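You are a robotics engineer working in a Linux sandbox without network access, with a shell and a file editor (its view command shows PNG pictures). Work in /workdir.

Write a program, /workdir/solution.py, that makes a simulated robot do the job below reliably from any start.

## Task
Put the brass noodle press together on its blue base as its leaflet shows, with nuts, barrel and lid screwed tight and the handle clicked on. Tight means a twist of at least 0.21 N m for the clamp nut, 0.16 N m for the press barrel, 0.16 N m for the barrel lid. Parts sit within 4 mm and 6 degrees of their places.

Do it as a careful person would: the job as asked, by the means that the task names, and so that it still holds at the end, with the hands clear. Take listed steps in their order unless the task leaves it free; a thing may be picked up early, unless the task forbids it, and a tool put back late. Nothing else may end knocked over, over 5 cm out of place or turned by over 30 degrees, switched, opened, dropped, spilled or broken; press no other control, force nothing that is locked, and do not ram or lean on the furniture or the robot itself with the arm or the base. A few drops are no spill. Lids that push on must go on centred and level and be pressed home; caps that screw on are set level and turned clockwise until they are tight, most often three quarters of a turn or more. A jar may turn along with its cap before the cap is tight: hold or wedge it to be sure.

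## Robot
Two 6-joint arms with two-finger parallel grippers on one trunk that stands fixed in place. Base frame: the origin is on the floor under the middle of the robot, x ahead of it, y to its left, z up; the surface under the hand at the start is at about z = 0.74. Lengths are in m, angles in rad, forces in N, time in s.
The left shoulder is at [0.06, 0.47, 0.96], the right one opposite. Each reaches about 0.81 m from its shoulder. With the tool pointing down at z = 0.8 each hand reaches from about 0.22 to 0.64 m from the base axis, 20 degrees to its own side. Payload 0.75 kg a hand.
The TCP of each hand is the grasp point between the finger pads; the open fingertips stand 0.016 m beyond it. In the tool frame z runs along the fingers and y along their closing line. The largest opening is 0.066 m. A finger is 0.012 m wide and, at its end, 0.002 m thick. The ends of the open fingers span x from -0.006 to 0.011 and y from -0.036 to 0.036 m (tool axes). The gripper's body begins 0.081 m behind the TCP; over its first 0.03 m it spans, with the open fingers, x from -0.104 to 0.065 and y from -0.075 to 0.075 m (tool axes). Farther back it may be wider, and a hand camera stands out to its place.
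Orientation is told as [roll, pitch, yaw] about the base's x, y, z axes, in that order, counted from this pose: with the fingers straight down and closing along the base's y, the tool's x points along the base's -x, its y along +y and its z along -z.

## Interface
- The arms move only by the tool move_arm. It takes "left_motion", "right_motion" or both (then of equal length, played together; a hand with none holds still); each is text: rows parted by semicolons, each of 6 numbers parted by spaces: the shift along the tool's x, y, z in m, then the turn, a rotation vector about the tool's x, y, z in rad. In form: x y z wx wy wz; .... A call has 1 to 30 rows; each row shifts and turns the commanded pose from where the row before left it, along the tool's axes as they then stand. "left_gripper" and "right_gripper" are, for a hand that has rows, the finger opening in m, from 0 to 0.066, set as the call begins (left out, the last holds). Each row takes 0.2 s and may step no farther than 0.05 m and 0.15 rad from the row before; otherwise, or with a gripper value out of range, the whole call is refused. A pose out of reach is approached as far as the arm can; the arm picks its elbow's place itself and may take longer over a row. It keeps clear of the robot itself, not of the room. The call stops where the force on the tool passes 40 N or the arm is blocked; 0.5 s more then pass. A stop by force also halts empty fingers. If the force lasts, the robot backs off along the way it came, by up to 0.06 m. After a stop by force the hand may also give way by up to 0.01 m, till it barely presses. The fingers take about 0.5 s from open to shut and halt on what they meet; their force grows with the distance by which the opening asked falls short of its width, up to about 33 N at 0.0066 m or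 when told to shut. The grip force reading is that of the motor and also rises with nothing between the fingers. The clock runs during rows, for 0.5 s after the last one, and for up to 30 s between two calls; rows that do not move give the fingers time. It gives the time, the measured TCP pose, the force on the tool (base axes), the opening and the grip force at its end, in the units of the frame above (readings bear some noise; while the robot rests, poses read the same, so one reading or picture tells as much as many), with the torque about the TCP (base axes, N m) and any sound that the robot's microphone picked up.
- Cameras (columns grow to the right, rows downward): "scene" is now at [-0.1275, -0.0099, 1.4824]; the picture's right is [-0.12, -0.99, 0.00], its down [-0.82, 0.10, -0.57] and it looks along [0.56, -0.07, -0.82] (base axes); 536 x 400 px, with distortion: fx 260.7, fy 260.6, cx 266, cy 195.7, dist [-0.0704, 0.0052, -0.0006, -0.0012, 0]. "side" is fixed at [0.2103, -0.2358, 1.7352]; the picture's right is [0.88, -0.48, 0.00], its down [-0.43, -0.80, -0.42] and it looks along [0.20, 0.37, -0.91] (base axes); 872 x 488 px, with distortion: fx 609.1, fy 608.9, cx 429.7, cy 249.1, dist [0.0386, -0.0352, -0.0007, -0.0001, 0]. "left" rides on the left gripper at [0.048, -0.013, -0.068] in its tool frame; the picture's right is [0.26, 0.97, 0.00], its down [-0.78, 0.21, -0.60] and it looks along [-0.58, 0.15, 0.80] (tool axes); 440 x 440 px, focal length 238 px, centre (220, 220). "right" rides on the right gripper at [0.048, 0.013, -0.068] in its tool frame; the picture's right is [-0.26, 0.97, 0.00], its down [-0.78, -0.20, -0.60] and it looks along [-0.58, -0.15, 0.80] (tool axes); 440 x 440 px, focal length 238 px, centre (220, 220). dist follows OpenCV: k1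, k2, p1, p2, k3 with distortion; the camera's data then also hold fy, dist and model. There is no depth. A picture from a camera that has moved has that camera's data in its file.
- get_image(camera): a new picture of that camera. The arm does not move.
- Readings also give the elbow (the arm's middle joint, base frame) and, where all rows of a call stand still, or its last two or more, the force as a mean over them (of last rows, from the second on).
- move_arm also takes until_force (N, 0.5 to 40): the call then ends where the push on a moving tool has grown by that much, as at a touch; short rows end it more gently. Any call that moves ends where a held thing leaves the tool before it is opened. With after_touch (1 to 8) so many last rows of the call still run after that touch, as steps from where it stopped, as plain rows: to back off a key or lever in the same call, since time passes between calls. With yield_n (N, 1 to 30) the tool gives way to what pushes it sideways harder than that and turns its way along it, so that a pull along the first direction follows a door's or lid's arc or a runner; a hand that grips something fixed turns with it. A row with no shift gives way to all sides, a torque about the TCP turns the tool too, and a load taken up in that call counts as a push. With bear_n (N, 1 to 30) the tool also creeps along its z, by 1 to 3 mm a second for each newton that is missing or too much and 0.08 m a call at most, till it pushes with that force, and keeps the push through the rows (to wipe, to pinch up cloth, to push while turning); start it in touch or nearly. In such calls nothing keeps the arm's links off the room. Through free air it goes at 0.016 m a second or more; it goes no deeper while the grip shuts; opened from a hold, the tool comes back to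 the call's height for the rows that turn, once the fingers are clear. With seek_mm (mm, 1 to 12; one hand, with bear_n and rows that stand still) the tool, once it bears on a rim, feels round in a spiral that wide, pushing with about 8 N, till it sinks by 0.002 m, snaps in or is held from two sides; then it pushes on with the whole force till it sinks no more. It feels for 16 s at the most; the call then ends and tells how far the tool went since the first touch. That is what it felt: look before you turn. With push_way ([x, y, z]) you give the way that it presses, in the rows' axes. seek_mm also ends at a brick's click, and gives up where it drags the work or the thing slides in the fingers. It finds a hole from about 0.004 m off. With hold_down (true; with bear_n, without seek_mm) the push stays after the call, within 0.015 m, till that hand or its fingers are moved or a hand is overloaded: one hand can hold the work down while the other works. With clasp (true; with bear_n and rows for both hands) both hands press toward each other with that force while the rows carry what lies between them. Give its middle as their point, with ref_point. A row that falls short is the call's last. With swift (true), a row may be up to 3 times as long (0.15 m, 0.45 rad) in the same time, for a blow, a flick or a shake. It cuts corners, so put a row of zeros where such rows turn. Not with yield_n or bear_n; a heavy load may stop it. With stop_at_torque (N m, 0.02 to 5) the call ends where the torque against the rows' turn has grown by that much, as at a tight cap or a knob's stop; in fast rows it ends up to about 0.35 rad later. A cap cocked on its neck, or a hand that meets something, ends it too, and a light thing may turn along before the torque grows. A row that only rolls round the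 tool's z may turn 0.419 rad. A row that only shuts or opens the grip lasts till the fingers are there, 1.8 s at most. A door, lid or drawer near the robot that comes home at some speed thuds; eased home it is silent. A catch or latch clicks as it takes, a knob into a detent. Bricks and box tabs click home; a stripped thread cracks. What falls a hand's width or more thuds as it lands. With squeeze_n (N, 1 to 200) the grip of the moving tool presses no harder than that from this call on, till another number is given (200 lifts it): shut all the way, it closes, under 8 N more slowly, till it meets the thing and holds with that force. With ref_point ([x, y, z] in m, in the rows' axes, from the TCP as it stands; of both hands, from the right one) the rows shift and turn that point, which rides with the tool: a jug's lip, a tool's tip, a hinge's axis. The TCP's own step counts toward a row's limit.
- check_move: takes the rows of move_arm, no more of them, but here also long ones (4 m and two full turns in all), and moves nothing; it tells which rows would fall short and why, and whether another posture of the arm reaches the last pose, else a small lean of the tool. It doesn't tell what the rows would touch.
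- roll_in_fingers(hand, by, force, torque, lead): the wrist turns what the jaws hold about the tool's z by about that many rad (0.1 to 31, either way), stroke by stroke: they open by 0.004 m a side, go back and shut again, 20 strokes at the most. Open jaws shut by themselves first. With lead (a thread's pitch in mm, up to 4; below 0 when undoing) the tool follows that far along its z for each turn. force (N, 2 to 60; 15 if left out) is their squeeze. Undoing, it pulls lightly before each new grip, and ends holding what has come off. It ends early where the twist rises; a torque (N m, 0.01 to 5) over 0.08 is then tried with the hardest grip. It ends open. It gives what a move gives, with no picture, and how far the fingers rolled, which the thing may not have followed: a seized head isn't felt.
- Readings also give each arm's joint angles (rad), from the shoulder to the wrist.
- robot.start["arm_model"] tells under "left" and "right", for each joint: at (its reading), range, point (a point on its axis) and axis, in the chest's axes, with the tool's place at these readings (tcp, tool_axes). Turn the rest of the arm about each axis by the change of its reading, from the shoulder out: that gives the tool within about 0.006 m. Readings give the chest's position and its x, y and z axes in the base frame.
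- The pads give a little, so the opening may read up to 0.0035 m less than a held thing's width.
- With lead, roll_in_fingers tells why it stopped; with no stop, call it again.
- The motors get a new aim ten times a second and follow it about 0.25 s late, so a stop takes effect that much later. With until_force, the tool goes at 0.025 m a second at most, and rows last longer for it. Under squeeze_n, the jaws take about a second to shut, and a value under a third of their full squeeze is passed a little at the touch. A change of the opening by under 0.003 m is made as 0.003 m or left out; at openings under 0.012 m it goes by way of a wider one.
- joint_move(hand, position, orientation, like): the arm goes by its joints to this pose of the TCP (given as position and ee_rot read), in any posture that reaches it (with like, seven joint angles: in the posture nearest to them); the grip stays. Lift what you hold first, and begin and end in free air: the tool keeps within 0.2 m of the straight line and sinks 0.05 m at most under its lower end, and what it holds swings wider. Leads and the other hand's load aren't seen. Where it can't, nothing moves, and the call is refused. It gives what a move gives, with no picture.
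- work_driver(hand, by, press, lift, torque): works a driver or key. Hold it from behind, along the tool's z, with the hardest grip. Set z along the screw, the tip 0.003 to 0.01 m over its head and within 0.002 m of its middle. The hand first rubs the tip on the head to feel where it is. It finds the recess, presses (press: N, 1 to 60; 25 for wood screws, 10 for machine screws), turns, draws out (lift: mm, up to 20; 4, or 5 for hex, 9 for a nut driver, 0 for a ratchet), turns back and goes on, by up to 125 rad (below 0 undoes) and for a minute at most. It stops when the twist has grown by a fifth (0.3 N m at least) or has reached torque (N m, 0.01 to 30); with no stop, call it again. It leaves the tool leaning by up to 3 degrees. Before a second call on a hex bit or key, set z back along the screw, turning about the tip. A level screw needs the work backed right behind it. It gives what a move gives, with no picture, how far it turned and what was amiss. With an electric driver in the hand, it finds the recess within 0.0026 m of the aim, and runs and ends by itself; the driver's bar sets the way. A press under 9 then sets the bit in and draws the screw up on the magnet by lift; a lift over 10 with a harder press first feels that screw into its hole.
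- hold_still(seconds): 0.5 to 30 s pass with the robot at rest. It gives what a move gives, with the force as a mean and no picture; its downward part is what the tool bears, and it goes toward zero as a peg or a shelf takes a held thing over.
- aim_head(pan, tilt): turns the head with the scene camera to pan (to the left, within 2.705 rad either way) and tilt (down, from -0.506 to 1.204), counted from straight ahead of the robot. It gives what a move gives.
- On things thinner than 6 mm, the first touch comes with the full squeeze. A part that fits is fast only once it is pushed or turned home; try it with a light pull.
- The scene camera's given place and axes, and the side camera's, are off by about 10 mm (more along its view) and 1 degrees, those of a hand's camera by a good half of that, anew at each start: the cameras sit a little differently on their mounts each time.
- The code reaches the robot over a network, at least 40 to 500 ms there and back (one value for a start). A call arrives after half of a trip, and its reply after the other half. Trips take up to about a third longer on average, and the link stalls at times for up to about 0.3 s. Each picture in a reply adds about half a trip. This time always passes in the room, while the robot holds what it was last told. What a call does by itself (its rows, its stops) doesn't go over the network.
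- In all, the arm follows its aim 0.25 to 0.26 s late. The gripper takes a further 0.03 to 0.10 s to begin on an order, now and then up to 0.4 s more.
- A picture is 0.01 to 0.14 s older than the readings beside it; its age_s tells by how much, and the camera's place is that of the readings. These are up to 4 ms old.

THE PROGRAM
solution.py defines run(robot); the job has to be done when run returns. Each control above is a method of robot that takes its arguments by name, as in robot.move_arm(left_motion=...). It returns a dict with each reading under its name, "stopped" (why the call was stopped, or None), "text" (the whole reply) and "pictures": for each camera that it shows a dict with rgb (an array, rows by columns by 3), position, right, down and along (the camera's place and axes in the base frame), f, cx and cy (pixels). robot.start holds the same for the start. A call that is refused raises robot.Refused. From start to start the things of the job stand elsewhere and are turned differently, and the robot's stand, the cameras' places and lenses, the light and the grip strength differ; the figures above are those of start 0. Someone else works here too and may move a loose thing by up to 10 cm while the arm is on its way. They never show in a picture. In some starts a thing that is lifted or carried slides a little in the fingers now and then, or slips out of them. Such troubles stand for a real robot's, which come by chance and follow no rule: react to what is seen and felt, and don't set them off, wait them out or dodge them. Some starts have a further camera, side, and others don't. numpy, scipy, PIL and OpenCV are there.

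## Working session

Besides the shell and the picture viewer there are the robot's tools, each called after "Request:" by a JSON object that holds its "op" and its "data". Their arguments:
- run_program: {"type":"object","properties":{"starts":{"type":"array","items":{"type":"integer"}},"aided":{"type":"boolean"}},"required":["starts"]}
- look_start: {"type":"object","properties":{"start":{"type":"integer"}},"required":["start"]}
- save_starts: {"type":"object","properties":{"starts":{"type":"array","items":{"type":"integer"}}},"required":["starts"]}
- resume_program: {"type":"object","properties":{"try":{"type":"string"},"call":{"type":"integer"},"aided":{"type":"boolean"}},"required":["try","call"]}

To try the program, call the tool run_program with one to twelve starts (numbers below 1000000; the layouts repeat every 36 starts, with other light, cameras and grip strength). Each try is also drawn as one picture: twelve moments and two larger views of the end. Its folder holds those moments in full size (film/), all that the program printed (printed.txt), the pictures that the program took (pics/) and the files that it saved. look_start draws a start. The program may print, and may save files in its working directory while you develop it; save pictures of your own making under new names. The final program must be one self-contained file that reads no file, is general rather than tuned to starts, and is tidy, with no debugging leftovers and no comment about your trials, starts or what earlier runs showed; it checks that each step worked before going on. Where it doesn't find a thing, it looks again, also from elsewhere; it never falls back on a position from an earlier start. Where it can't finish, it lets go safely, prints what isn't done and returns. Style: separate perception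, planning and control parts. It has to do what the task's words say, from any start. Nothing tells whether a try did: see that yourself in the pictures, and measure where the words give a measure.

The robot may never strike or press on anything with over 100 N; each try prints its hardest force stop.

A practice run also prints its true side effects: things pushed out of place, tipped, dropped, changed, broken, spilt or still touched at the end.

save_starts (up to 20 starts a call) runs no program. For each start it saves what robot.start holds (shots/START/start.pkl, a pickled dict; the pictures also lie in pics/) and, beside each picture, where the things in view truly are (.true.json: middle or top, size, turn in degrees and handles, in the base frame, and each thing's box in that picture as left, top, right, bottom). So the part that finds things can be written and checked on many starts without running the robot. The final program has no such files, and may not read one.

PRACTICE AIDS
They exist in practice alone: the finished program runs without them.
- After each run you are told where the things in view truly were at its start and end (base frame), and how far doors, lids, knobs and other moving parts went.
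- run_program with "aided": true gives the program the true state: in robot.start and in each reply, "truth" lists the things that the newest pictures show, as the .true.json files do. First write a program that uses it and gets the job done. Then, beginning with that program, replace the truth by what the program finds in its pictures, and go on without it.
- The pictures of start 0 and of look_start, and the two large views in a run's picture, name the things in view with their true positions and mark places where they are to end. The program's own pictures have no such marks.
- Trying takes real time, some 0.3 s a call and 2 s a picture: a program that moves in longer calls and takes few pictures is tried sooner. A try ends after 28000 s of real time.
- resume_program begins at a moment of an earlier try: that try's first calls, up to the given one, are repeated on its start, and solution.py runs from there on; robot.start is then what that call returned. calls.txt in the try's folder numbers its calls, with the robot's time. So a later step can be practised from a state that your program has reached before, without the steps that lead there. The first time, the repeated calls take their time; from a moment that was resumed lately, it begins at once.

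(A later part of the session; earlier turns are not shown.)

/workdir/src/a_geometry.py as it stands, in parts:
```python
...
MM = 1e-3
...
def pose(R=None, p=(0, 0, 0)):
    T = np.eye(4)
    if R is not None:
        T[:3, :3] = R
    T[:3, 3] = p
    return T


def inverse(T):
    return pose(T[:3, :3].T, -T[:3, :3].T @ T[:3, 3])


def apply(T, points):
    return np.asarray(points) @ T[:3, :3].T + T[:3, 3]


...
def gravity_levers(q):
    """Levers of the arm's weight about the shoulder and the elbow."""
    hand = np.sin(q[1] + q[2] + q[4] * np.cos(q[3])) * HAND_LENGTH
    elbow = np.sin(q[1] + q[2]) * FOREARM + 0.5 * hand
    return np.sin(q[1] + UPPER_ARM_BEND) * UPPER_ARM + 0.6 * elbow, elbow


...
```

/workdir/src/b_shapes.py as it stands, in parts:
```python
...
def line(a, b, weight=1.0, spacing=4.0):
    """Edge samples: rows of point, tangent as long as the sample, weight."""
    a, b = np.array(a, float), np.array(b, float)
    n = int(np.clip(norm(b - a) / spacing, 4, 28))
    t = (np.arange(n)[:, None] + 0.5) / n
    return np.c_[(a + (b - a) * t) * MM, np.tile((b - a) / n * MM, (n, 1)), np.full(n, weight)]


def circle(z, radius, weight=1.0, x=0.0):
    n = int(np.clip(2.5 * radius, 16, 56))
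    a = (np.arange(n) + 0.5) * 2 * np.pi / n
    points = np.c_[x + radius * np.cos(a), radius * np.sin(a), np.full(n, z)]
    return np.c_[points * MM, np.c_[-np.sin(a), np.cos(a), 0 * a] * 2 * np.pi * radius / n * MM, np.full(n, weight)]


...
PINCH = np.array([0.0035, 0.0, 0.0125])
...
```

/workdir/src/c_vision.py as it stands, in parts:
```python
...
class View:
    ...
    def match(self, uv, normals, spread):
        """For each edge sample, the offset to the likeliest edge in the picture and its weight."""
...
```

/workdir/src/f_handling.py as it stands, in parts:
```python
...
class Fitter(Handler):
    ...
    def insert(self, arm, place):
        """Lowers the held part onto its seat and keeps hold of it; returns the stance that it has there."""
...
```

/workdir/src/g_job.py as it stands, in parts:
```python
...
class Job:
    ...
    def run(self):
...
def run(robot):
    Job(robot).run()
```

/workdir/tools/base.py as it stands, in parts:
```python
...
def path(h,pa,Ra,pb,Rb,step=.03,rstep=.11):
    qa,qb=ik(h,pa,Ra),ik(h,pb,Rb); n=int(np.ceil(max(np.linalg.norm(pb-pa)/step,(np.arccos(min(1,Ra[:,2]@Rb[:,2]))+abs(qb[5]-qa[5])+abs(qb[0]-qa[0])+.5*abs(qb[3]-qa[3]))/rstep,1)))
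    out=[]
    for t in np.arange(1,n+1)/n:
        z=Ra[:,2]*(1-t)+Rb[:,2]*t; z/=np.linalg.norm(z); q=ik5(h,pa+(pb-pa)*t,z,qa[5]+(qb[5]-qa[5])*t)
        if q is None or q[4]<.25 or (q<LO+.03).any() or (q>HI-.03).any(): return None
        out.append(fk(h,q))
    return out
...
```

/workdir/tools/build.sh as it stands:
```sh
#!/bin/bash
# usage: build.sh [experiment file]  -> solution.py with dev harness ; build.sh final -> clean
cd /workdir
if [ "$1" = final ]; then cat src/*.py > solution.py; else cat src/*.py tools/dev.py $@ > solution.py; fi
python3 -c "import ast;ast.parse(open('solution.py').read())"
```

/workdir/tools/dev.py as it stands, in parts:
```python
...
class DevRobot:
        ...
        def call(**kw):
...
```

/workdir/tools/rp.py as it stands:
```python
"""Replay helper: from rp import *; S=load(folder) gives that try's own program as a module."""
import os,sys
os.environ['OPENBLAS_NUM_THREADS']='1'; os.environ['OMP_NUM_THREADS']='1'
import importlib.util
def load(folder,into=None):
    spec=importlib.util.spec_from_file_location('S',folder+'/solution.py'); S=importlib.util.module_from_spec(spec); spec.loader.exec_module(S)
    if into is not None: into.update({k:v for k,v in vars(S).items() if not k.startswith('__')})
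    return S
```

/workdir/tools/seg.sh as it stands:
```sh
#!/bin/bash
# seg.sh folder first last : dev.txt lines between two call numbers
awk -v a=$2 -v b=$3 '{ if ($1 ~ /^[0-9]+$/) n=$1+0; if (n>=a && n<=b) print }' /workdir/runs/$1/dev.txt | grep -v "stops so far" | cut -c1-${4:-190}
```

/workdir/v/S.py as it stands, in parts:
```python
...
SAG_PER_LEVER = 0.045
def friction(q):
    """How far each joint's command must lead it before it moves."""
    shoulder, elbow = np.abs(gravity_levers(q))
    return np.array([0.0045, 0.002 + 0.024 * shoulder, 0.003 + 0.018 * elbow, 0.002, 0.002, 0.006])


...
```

```bash
cd /workdir && tools/build.sh exp/full.py; grep -v '!!' $(ls -d runs/021*)/dev.txt | cut -c1-120
```

```text
POSTURE [0.6871 0.5358 0.9928 0.     1.613  0.0871]
zero1 [ 0.3  0.2 -0.1] dJ [ 0  0 -2  0  0  0] dC [0 0 0 0 0 0]
zero1 [0.4 0.2 0. ] dJ [ 0  0 -2  0  0  0] dC [0 0 0 0 0 0]
zero1 [0.5 0.2 0. ] dJ [ 0  2 -2  0  0  0] dC [0 0 0 0 0 0]
zero1 [0.6 0.3 0.2] dJ [ 0  2 -4  0  0  0] dC [0 0 0 0 0 0]
zero1 [0.7 0.3 0.2] dJ [ 0  2 -4  0  0  0] dC [0 0 0 0 0 0]
zero1 [0.8 0.3 0.2] dJ [ 0  2 -4  0  0  0] dC [0 0 0 0 0 0]
zero1 [0.8 0.3 0.3] dJ [ 0  2 -4  0  0  0] dC [0 0 0 0 0 0]
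zero1 [0.9 0.3 0.3] dJ [ 0  2 -4  0  0 -7] dC [0 0 0 0 0 0]
zero5 [1.1 0.3 0.3] dJ [ 0  2 -5  0  0 -7] dC [0 0 0 0 0 0]
zero5 [ 1.   0.4 -0.1] dJ [-2  2 -5  0  0 -7] dC [0 0 0 0 0 0]
zero5 [ 1.1  0.5 -0.1] dJ [-2  4 -5  0  0 -7] dC [0 0 0 0 0 0]
zero5 [ 1.3  0.5 -0.1] dJ [-2  4 -7  0  0 -7] dC [0 0 0 0 0 0]
zero5 [ 1.4  0.5 -0.2] dJ [-2  4 -7  0  0 -7] dC [0 0 0 0 0 0]
j5 [ 1.4  0.5 -0.2] dJ [-2  4 -7  0  0 -7] dC [0 0 0 0 2 0]
j5 [ 1.9  0.7 -0.8] dJ [-2  4 -4  0 -5 -7] dC [0 0 0 0 4 0]
j5 [ 1.8  0.6 -0.9] dJ [-2  4 -4  0 -5 -7] dC [0 0 0 0 6 0]
j5 [ 1.3  0.1 -3.1] dJ [-2  4  3  0 -7 -7] dC [0 0 0 0 8 0]
j5 [ 0.8 -0.4 -4.3] dJ [-2  4  7  0 -9 -7] dC [ 0  0  0  0 10  0]
j5 [-0.3 -1.3 -4. ] dJ [-2  4  7  0 -2 -7] dC [ 0  0  0  0 12  0]
j5 [-0.8 -1.8 -3.9] dJ [-2  4  7  0  2 -7] dC [ 0  0  0  0 14  0]
j5 [-0.8 -1.8 -3.9] dJ [-2  4  7  0  2 -7] dC [ 0  0  0  0 16  0]
j5 [-0.7 -1.8 -4.1] dJ [-2  4  7  0  4 -7] dC [ 0  0  0  0 18  0]
j5 [-0.9 -1.9 -4.2] dJ [-2  4  7  0  4 -7] dC [ 0  0  0  0 20  0]
j3 [-0.9 -2.  -4.3] dJ [-2  4  9  0  4 -7] dC [ 0  0  3  0 20  0]
j3 [-1.5 -3.5 -4.6] dJ [-2  4  9 -3  9 -7] dC [ 0  0  6  0 20  0]
j3 [-1.2 -3.3 -4.7] dJ [-2  4 10 -3  7 -7] dC [ 0  0  9  0 20  0]
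j3 [-2.6 -2.7 -4.8] dJ [-2  4 10  0  9 -7] dC [ 0  0 12  0 20  0]
j3 [-2.5 -3.4 -5.8] dJ [-2  4 14  0  9 -7] dC [ 0  0 15  0 20  0]
j3 [-3.1 -4.5 -7.5] dJ [-2  4 19 -3  9 -7] dC [ 0  0 18  0 20  0]
j3 [-3.  -4.6 -7.6] dJ [-2  4 19 -3  9 -7] dC [ 0  0 21  0 20  0]
j3 [-3.9 -4.  -7.7] dJ [-2  4 21  0  9 -7] dC [ 0  0 24  0 20  0]
j3 [ -4.8  -4.9 -10.8] dJ [-2  4 31  0  5 -7] dC [ 0  0 27  0 20  0]
j3 [ -5.   -5.  -10.9] dJ [-2  4 31  0  5 -7] dC [ 0  0 30  0 20  0]
j3 [ -5.4  -6.3 -12. ] dJ [-2  4 35 -3  7 -7] dC [ 0  0 33  0 20  0]
j3 [ -6.7  -6.5 -13. ] dJ [-2  4 38  0 11 -7] dC [ 0  0 36  0 20  0]
j3 [ -7.1  -6.7 -15.6] dJ [-2  4 47  0  4 -7] dC [ 0  0 39  0 20  0]
j3 [ -7.1  -6.8 -15.8] dJ [-2  4 49  0  4 -7] dC [ 0  0 42  0 20  0]
j3slow [ -7.7  -7.  -17.1] dJ [-2  2 52  0  2 -7] dC [ 0  0 45  0 20  0]
j3slow [ -8.3  -7.6 -17.7] dJ [-2  2 56  0  2 -7] dC [ 0  0 48  0 20  0]
j3slow [ -8.3  -7.6 -17.8] dJ [-2  2 56  0  0 -7] dC [ 0  0 51  0 20  0]
j3slow [ -9.2  -8.3 -21.6] dJ [-2  2 70  0 -7 -7] dC [ 0  0 54  0 20  0]
j3slow [ -9.7  -8.6 -21.5] dJ [-2  2 70  0 -3 -7] dC [ 0  0 57  0 20  0]
j3slow [-10.   -8.6 -21.7] dJ [-2  2 71  0 -3 -7] dC [ 0  0 60  0 20  0]
j3slow [-11.4  -9.9 -23.8] dJ [-2  2 78  0 -2 -7] dC [ 0  0 63  0 20  0]
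j3slow [-11.4  -9.9 -23.7] dJ [-2  2 78  0 -2 -7] dC [ 0  0 66  0 20  0]
POSTURE [ 0.5435  1.04    0.1974  0.033   1.3051 -0.0553]
zero1 [ 0.2  0.1 -0.2] dJ [ 0  2  0  1 -2  0] dC [0 0 0 0 0 0]
zero1 [ 0.3  0.  -0.2] dJ [ 0  2  0  1 -2  0] dC [0 0 0 0 0 0]
zero1 [ 0.4  0.  -0.2] dJ [ 0  2 -1  1 -2  0] dC [0 0 0 0 0 0]
zero1 [ 0.4  0.  -0.2] dJ [-2  2 -1  1 -2  0] dC [0 0 0 0 0 0]
zero1 [ 0.5 -0.1 -0.2] dJ [-2  2 -1  1 -2  0] dC [0 0 0 0 0 0]
zero1 [ 0.8 -0.3 -0.3] dJ [-2  2 -1  1 -2  0] dC [0 0 0 0 0 0]
zero1 [ 0.9 -0.4 -0.4] dJ [-2  4 -1  1 -2  0] dC [0 0 0 0 0 0]
zero1 [ 1.  -0.4 -0.4] dJ [-2  4 -3  1 -2  0] dC [0 0 0 0 0 0]
zero5 [ 1.1 -0.5 -0.4] dJ [-2  4 -3  1 -2  0] dC [0 0 0 0 0 0]
zero5 [ 1.3 -0.5 -0.5] dJ [-2  4 -3  1 -2  0] dC [0 0 0 0 0 0]
zero5 [ 1.6 -0.5 -0.5] dJ [-2  4 -3  1 -2  0] dC [0 0 0 0 0 0]
zero5 [ 1.7 -0.6 -0.6] dJ [-2  4 -3  1 -2  0] dC [0 0 0 0 0 0]
zero5 [ 1.8 -0.6 -0.7] dJ [-2  5 -5  1 -2  0] dC [0 0 0 0 0 0]
j5 [ 1.9 -0.7 -0.8] dJ [-2  5 -5  1 -4  0] dC [0 0 0 0 2 0]
j5 [ 1.7 -0.9 -6.6] dJ [ -3   5  11   1 -12  -2] dC [0 0 0 0 4 0]
j5 [ 1.4 -1.2 -9.2] dJ [ -3   7  14   1 -11  -2] dC [0 0 0 0 6 0]
j5 [ 1.4 -1.2 -9.4] dJ [ -3   7  16   1 -12  -2] dC [0 0 0 0 8 0]
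j5 [ 0.1 -2.1 -2.7] dJ [-3  4 -1  1  7 -2] dC [ 0  0  0  0 10  0]
j5 [ 0. -2. -2.] dJ [-3  4 -3  1 10 -2] dC [ 0  0  0  0 12  0]
j5 [ 0.3 -1.9 -6.4] dJ [-3  7  6  1  3 -2] dC [ 0  0  0  0 14  0]
j5 [ 0.3 -2.  -6.4] dJ [-3  5  6  1  3 -2] dC [ 0  0  0  0 16  0]
j5 [-0.1 -2.4 -1.9] dJ [-3  5 -8  1 17 -2] dC [ 0  0  0  0 18  0]
j5 [-0.1 -2.3 -8.6] dJ [-3  9  6  1  7 -2] dC [ 0  0  0  0 20  0]
j3 [-1.3 -3.2 -6.8] dJ [-3  7  0  1 17 -2] dC [ 0  0  3  0 20  0]
j3 [-0.6 -3.  -5.7] dJ [-3  7 -3  1 16 -2] dC [ 0  0  6  0 20  0]
j3 [-0.9 -3.3 -8.9] dJ [-3  9  6  1 14 -2] dC [ 0  0  9  0 20  0]
j3 [-0.5 -2.9 -9.9] dJ [-3 18 -8  1 19 -2] dC [ 0  0 12  0 20  0]
j3 [ -0.1  -3.  -11.5] dJ [-3 18 -5  1 16 -2] dC [ 0  0 15  0 20  0]
j3 [-1.5 -3.4 -9. ] dJ [ -3  19 -19   3  35  -2] dC [ 0  0 18  0 20  0]
j3 [ -0.8  -3.3 -13.6] dJ [ -3  25 -12   1  26  -2] dC [ 0  0 21  0 20  0]
j3 [ -1.1  -3.7 -16.1] dJ [-3 25 -7  1 26 -2] dC [ 0  0 24  0 20  0]
j3 [ -1.8  -4.  -15.4] dJ [-3 23 -7  1 31 -2] dC [ 0  0 27  0 20  0]
j3 [ -1.4  -4.  -19. ] dJ [-3 25  0  1 22 -3] dC [ 0  0 30  0 20  0]
j3 [ -2.1  -4.3 -21.7] dJ [-5 25  9  1 22 -3] dC [ 0  0 33  0 20  0]
j3 [ -2.1  -4.4 -15.9] dJ [ -5  47 -54   1  63  -3] dC [ 0  0 36  0 20  0]
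j3 [ -1.   -4.2 -23.5] dJ [ -5  51 -40   1  50  -3] dC [ 0  0 39  0 20  0]
j3 [ -1.4  -4.4 -31.4] dJ [ -5  53 -21   1  40  -3] dC [ 0  0 42  0 20  0]
j3slow [ -1.7  -4.6 -24.5] dJ [ -5  46 -28   1  47  -3] dC [ 0  0 45  0 20  0]
j3slow [ -2.8  -5.3 -37.2] dJ [-5 46 11  1 28 -3] dC [ 0  0 48  0 20  0]
j3slow [ -2.2  -5.1 -36.2] dJ [-5 44 11  1 24 -3] dC [ 0  0 51  0 20  0]
j3slow [ -2.6  -5.5 -36.1] dJ [-5 44  9  1 29 -3] dC [ 0  0 54  0 20  0]
j3slow [ -2.9  -5.5 -40. ] dJ [-5 44 21  1 22 -3] dC [ 0  0 57  0 20  0]
j3slow [ -3.4  -6.  -41. ] dJ [-5 42 27  1 21 -3] dC [ 0  0 60  0 20  0]
j3slow [ -3.8  -6.4 -43.6] dJ [-5 37 42  1 12 -3] dC [ 0  0 63  0 20  0]
j3slow [ -4.3  -6.8 -36. ] dJ [-5 35 25  1 31 -3] dC [ 0  0 66  0 20  0]
```

```bash
cd /workdir && cat > v/fr6.py <<'EOF'
import sys,glob,pickle; sys.path.insert(0,'/workdir/tools')
from rp import load
load('runs/020_start122',globals())
data=pickle.load(open('v/fr.pkl','rb'))
im=np.full((900,1500,3),255,np.uint8)
for row,key in enumerate((('020_start126','right'),('020_start143','left'),('020_start122','left'))):
    rec=data[key]; h=key[1]; oy=150+300*row; cv2.line(im,(0,oy),(1500,oy),(180,180,180))
    for dy in(-100,100): cv2.line(im,(0,oy+dy),(1500,oy+dy),(225,225,225))
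    for i,b in enumerate(rec):
        x=int(i*1500/len(rec))
        if b['stop']: cv2.line(im,(x,oy-140),(x,oy+140),(0,0,0)); continue
        if b['gf']>5 or b['grip'] is not None and b['rows']==3: continue
        d=b['q1']-b['q0']; last=b['cmds'][-1]-b['cmds'][max(0,len(b['cmds'])-4)]
        s=b['cmds'][-1]-b['q1']; s[1:3]+=SAG_PER_LEVER*np.array(gravity_levers(b['q1']))
        s-=np.sign(d)*friction(b['q1'])
        for j,c in ((0,(0,150,0)),(2,(0,0,255)),(4,(255,0,0))):
            if abs(d[j])>.003 and d[j]*last[j]>0: cv2.circle(im,(x,int(oy-s[j]*5000)),2,c,-1)
cv2.imwrite('v/m.png',im)
EOF
python3 v/fr6.py
```

```text
(no output)
```

View /workdir/v/m.png

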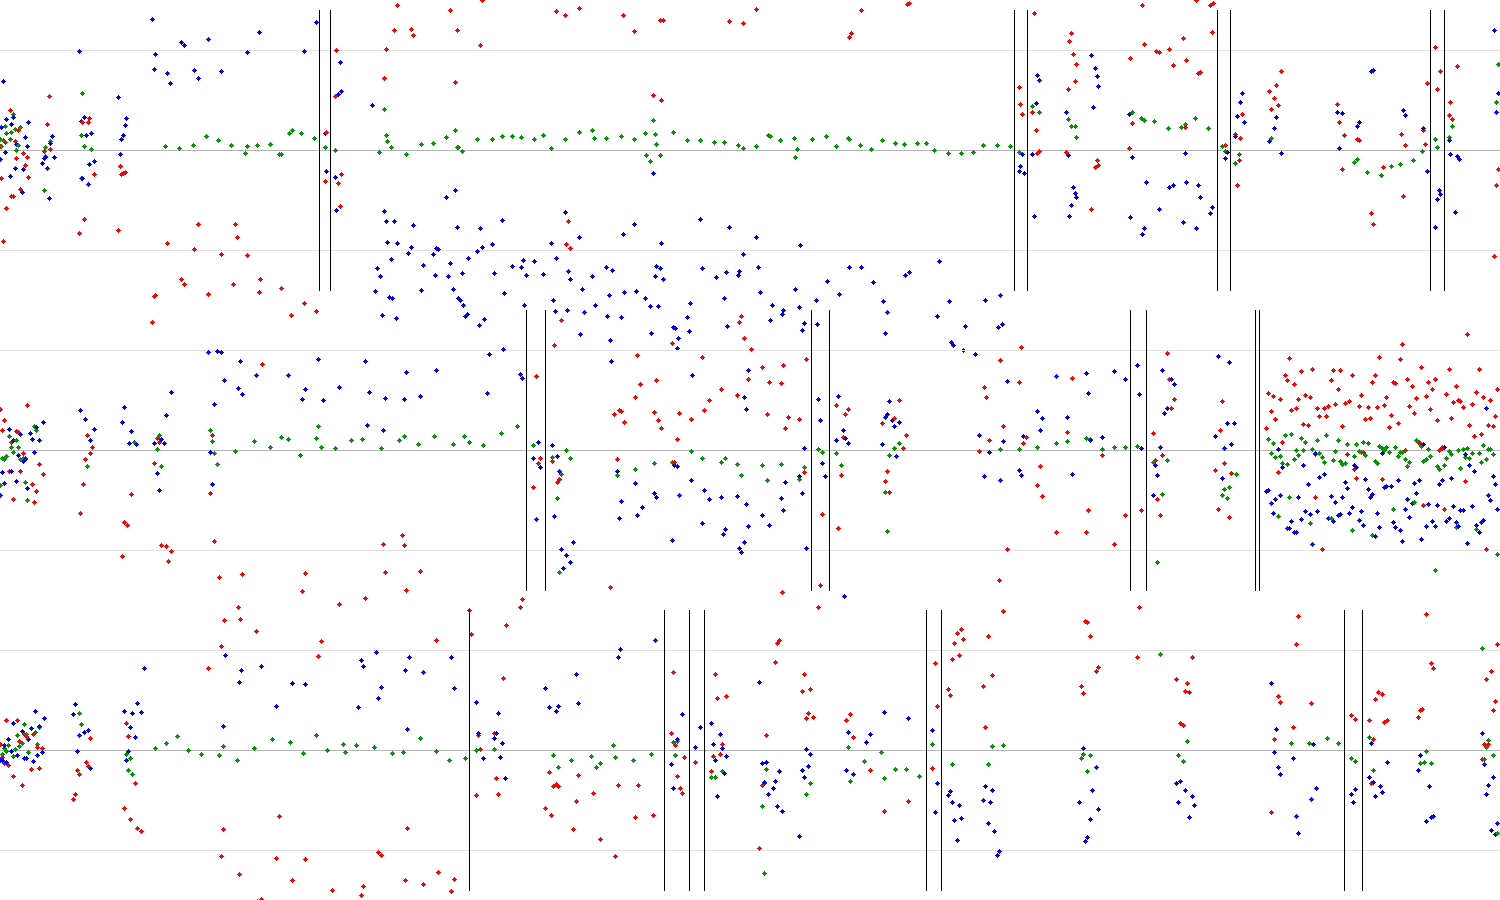

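```bash
cd /workdir && tools/seg.sh 020_start118 298 356 150; cat > tools/tr.py <<'EOF'
"""tr.py folder first last part [hand]: per call, where the held part (or the pinch) is on the base."""
import sys; sys.path.insert(0,'/workdir/tools')
from rp import load
folder='runs/'+sys.argv[1]; a,b=int(sys.argv[2]),int(sys.argv[3]); name=sys.argv[4]; load(folder,globals())
r=DevRobot(None,folder); job=Job(r); W=job.world; call=job.link.call
def c2(n,**k):
    out=call(n,**k)
    if n=='move_arm' and a<=r.n<=b:
        h='right' if 'right_motion' in k else 'left'; arm=job.fitter.arms[h]; B=inverse(W['base'].pose()); t=W[name]
        p=apply(B,t.place if t.held else apply(arm.pose(),PINCH))
        print(r.n,len(k[h+'_motion'].split(';')),'part' if t.held else 'pinch',(p/MM).round(1),'w%.1f'%(arm.opening/MM),'F',np.round(B[:3,:3]@out[h+'_contact_force']),'Mz',out[h+'_torque'][2],'bias',np.round(arm.bias*1000).astype(int))
    if r.n>=b: raise SystemExit
    return out
job.link.call=c2
import builtins; P=print; builtins.print=lambda *x,**k: None if str(x[0]).startswith('Once') else P(*x,**k)
job.run()
EOF
python3 tools/tr.py 020_start118 303 322 "nut 2"
```

```text
302        look l 0.1deg 0.5mm ba:0.63 di:0.76 br:0.73 nu2*0.62 di:0.76
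302 t627  insert left 
304        look l 0.2deg 1.9mm ba:0.29 di:0.62 br:0.65 nu2*0.55
304 t634   _pass_gate left nut 2 0.109 0.104 
307        look l 0.2deg 0.7mm ba:0.36 di:0.70 br:0.70 nu2*0.54
313        look l 0.1deg 0.2mm ba:0.39 di:0.66 br:0.71 nu2*0.58
313 t643    _wiggle left nut 2 0.1065 w28.1 F[ 3 -3  8] M-0.05 nut 2[ 77.5   0.9 108.5] lean[0.1 0.9]
      after _wiggle w27.2 F[ 13 -16   2] M0.13 nut 2[ 73.8   2.6 108.1] lean[ 0.2 -0.5]
321     TROUBLE in _pass_gate the nut 2 does not go onto its seat w27.2 F[ 13 -16   2] M0.13 nut 2[ 73.8   2.6 108.1] lean[ 0.2 -0.5]
321    TROUBLE in insert the nut 2 does not go onto its seat w27.2 F[ 13 -16   2] M0.13 nut 2[ 73.8   2.6 108.1] lean[ 0.2 -0.5]
321   TROUBLE in fit the nut 2 does not go onto its seat 
321 t658 clear_hands 
322 t659  put_down left 
324        look l 0.1deg 0.8mm ba:0.49 di:0.70 br:0.61 nu2*0.68
326 t670   let_go left w27.0 F[-2  1  4] M0.00
330        look l 0.3deg 0.6mm ba:0.47 di:0.71 br:0.68 nu2:0.74 ba:0.53
      after put_down w44.1 F[ 0  0 -5] M-0.06
334        look r 0.4deg 2.8mm ba:0.59 di:0.41 br:0.52 nu1:0.52 nu2:0.72 ba:0.66 ha:0.72
336        look r 0.4deg 1.8mm ba:0.63 di:0.46 br:0.58 nu1:0.35 nu2:0.68 di:0.57
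336 t693 fit nut 2 
336 t693  find_missing 
336 t693  pick move(nut 2 left c3.1 tilt22 ->seat) 
336 t693   approach move(nut 2 left c3.1 tilt22 ->seat) 0.035 
340        look l 0.2deg 0.9mm ba:0.51 di:0.57 br:0.67 nu1:0.75 nu2:0.73 ba:0.56
349        look l 0.0deg 0.5mm ba:0.64 di:0.43 br:0.57 nu2*0.68 ba:0.53
349 t719  insert left 
351        look l 0.2deg 0.7mm ba:0.67 di:0.51 br:0.36 nu2*0.60
351 t724   _pass_gate left nut 2 0.109 0.104 
355        look l 0.3deg 1.3mm ba:0.63 di:0.59 br:0.49 nu2*0.57
      after _pass_gate w26.8 F[-2  2  2] M-0.06 nut 2[ 78.8   1.  103. ] lean[-0.3 -0.5]
      after insert w26.8 F[ 8 -8  5] M-0.07
303 27 part [ 79.2  -2.4 122.6] w28.2 F [-5. -3.  3.] Mz -0.07 bias [-1 -4 -1 -6 -2  8]
305 2 part [ 78.4  -1.3 113.2] w28.2 F [-3. -2.  2.] Mz 0.0 bias [ -1 -10   7  -4  -7   6]
306 1 part [ 78.   -0.3 112.3] w28.2 F [18. 10. -2.] Mz 0.07 bias [ 0 -7  3 -2 -2  1]
308 1 part [ 77.8  -0.6 113.3] w28.2 F [16. 10. -1.] Mz 0.09 bias [ 1 -7  3 -4 -1  2]
309 1 part [ 78.8   0.2 108. ] w28.2 F [-20. -12.  -1.] Mz -0.09 bias [ 1 -9 11 -3 -7  5]
310 1 part [ 78.3  -0.3 113.9] w28.2 F [ 2.  2. -5.] Mz 0.0 bias [  1 -11   5  -3  -3   5]
311 1 part [ 76.8  -0.8 113.8] w28.2 F [-4. -2.  2.] Mz 0.08 bias [ 1 -9  5 -1 -4  5]
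312 6 part [ 77.3   0.8 108.4] w28.1 F [-4. -2.  8.] Mz -0.05 bias [ 1 -9  5 -1 -3  4]
314 6 part [ 78.1   2.1 108.5] w27.2 F [-1. -2.  6.] Mz -0.04 bias [ 1 -9  5 -1 -3  4]
315 6 part [ 77.4   2.  108.2] w27.2 F [-16.  -9.   4.] Mz 0.11 bias [ 1 -9  5 -1 -3  4]
316 6 part [ 78.    2.4 108.3] w27.2 F [-7. -5.  6.] Mz -0.07 bias [ 1 -9  5 -1 -3  4]
317 6 part [ 76.5   2.2 108.1] w27.2 F [ 2.  2. -0.] Mz 0.06 bias [ 1 -9  5 -1 -3  4]
318 6 part [ 78.6   4.2 108.2] w27.2 F [16.  9.  3.] Mz -0.08 bias [ 1 -9  5 -1 -3  4]
319 6 part [ 74.8   2.  108. ] w27.2 F [-15.  -7.   2.] Mz 0.1 bias [ 1 -9  5 -1 -3  4]
320 6 part [ 79.8   5.  108.4] w27.2 F [15.  8.  4.] Mz -0.12 bias [ 1 -9  5 -1 -3  4]
321 6 part [ 73.8   2.6 108.1] w27.2 F [-18.  -9.   2.] Mz 0.13 bias [ 1 -9  5 -1 -3  4]
322 1 part [ 74.1   2.  120.5] w27.0 F [ 3.  2. -6.] Mz 0.09 bias [ 1 -9  5 -1 -3  4]
```

```bash
cd /workdir && cat > v/wg.py <<'EOF'
import glob,re,collections
G=collections.Counter(); Wg=collections.defaultdict(list)
for f in sorted(glob.glob('runs/0[12][089]_*/dev.txt')):
    L=open(f).read().split('\n')
    for i,l in enumerate(L):
        m=re.match(r'(\d+) t\d+ +_pass_gate \w+ (\w+)[ \d]* (0\.\d+) ',l)
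        if m: G[m[2],m[3]]+=1
        m=re.match(r'(\d+) t\d+ +_wiggle \w+ (\w+)[ \d]* (0\.\d+) ',l)
        if m:
            nx=next(x for x in L[i+1:] if re.match(r'\d+ ',x)); Wg[m[2],m[3]].append(('F' if 'TROUBLE' in nx else '')+str(int(nx.split()[0])-int(m[1])))
print(dict(G)); 
for k,v in Wg.items(): print(k,v)
EOF
python3 v/wg.py
```

```text
{('dish', '0.021'): 18, ('bridge', '0.109'): 16, ('nut', '0.109'): 30, ('die', '0.1017'): 13, ('barrel', '0.111'): 12, ('plunger', '0.192'): 20, ('lid', '0.2375'): 13, ('lid', '0.222'): 13, ('lid', '0.192'): 11, ('handle', '0.2375'): 14}
('dish', '0.019') ['F8', '2', 'F8', '5', '9', '3', '2']
('plunger', '0.1885') ['F8', 'F8', 'F8', 'F8', 'F8', 'F8', 'F8']
('plunger', '0.114') ['F8', '7', '8']
('bridge', '0.1055') ['3']
('nut', '0.1065') ['F8', '6', 'F8']
('bridge', '0.088') ['4']
('lid', '0.2185') ['F8', 'F8', '5']
('die', '0.09835') ['7']
```

```bash
cd /workdir && wc -l src/*.py && cat src/e_control.py
```

```text
   198 src/a_geometry.py
   235 src/b_shapes.py
   397 src/c_vision.py
   294 src/c_w_find.py
   405 src/d_plan.py
   155 src/e_control.py
   341 src/f_handling.py
   186 src/g_job.py
  2211 total


# ======================================================================================
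# Control: the robot's calls, and arms that make up for sag and friction
# ======================================================================================

JOINT_STIFFNESS = np.array([43.0, 265.0, 227.0, 10.4, 37.0, 10.4])
SAG_PER_LEVER = 0.045


def friction(q):
    """How far each joint's command must lead it before it moves."""
    shoulder, elbow = np.abs(gravity_levers(q))
    return np.array([0.0045, 0.002 + 0.024 * shoulder, 0.003 + 0.018 * elbow, 0.002, 0.002, 0.006])


def rows_text(rows):
    return "; ".join(" ".join("%.5f" % v for v in row) for row in rows)


class Link:
    """Calls the robot and keeps the hand models' readings up to date."""

    def __init__(self, robot, world):
        self.robot, self.world, self.reply = robot, world, robot.start
        self.sounds = ""

    def call(self, name, **arguments):
        try:
            self.reply = getattr(self.robot, name)(**arguments)
        except self.robot.Refused as refusal:
            raise Trouble("%s was refused: %s" % (name, refusal))
        self.sounds += str(self.reply.get("heard", ""))
        for hand, model in self.world.hands.items():
            model.joints = joints_for(hand, read_pose(self.reply, hand))
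            model.opening = self.reply[hand + "_width"]
        return self.reply

    def stopped_by(self, words):
        return words in (self.reply["stopped"] or "")

    def picture(self, camera):
        return self.robot.get_image(camera=camera)["pictures"][camera]


class Arm:
    """Moves one hand to true poses. `command` follows the robot's own aim, as joint angles."""

    def __init__(self, name, link):
        self.name, self.link, self.model = name, link, link.world.hands[name]
        self.bias = np.zeros(6)
        self.forget_command()

    @property
    def joints(self):
        return self.model.joints

    @property
    def opening(self):
        return self.model.opening

    def pose(self):
        return self.model.pose()

    def _rest(self, q):
        """The command under which the arm would hang at q with no friction at work."""
        aim = q + self.bias
        aim[1:3] -= SAG_PER_LEVER * np.array(gravity_levers(q))
        return aim

    def forget_command(self):
        self.bias = np.zeros(6)
        self.command = self._rest(self.joints)

    def send(self, commands, grip=None, **options):
        """Plays joint commands as rows; returns False if the robot ended them early."""
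        if grip is not None:
            options[self.name + "_gripper"] = float(np.clip(grip, 0, OPEN))
        rows, aims = [], []
        at = forward(self.name, self.command)
        for q in commands:
            goal = forward(self.name, q)
            twist = twist_between(at, goal)
            count = int(max(norm(twist[:3]) / 0.145, norm(twist[3:]) / 0.048)) + 1
            for _ in range(count):
                rows.append(np.r_[twist[3:] @ at[:3, :3], twist[:3] @ at[:3, :3]] / count)
                at = nudged(at, twist / count)
                aims.append(at)
        for first in range(0, len(rows), 30):
            reply = self.link.call("move_arm", **{self.name + "_motion": rows_text(rows[first:first + 30])}, **options)
            self.command = joints_for(self.name, aims[:first + 30][-1])
            if reply["stopped"] or "out of reach" in reply["text"]:
                self.forget_command()
                return False
        return True

    def follow(self, path, free=True, **options):
        """Takes the joints along a path, leading each by its friction; learns the sag if the way is free."""
        before = last = self.joints
        lead, commands = np.zeros(6), []
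        for q in path:
            lead = np.clip(0.5 * lead + (q - last) / 0.0012, -1, 1)
            commands.append(self._rest(q) + lead * friction(q))
            last = q
        if not self.send(commands, **options):
            return False
        if free and not self.bears():
            slack, band = self.command - self._rest(self.joints), friction(last)
            moved = (np.abs(self.joints - before) > 0.002) & (np.abs(lead) > 0.99)
            self.bias += np.where(moved, 0.65 * (slack - lead * band), slack - np.clip(slack, -band, band))
        return True

    def move(self, T, step=0.03, **options):
        path = straight_path(self.name, self.joints, self.model.joints_to_reach(T), step)
        return self.follow(path, **options)

    def settle(self, T, within=0.5 * MM, point=(0, 0, TIP), tries=5):
        """Corrects until a point of the tool is at its place; returns the miss."""
        for attempt in range(tries + 1):
            now = self.pose()
            miss = (apply(now, point) - apply(T, point)) * (1, 1, 0.5)
            miss = max(norm(miss), 0.07 * norm(twist_between(now, T)[:3]))
            if miss < within or attempt == tries or self.bears():
                return miss
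            self.follow([self.model.joints_to_reach(T)])

    def bears(self):
        """Whether the tool presses down harder than friction can account for."""
        return self.link.reply[self.name + "_contact_force"][2] > 9

    def load_offset(self, force):
        """How far the command must lead the joints for the tool to push with this force."""
        here = forward(self.name, self.joints)[:3, 3]
        levers = np.array([forward(self.name, self.joints + d)[:3, 3] - here for d in np.eye(6) * 1e-4]) / 1e-4
        return levers @ force / JOINT_STIFFNESS

    def relax(self):
        """Stops pushing on whatever the tool touches."""
        self.send([self._rest(self.joints)])

    def push(self, tools, force, **options):
        """Follows tool poses in touch with something, pushing down with about `force`."""
        offset = self.load_offset(-UP * force)
        return self.follow([self.model.joints_to_reach(T) + offset for T in tools], free=False, **options)

    def grip(self, opening):
        self.send([self.command] * 3, grip=opening)
        return self.opening

    def twist(self):
        """The torque with which the tool turns clockwise about the upright."""
        return self.link.reply[self.name + "_torque"][2]

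    def look(self):
        return self.link.world.view_from(self.model, self.link.picture(self.name))
```

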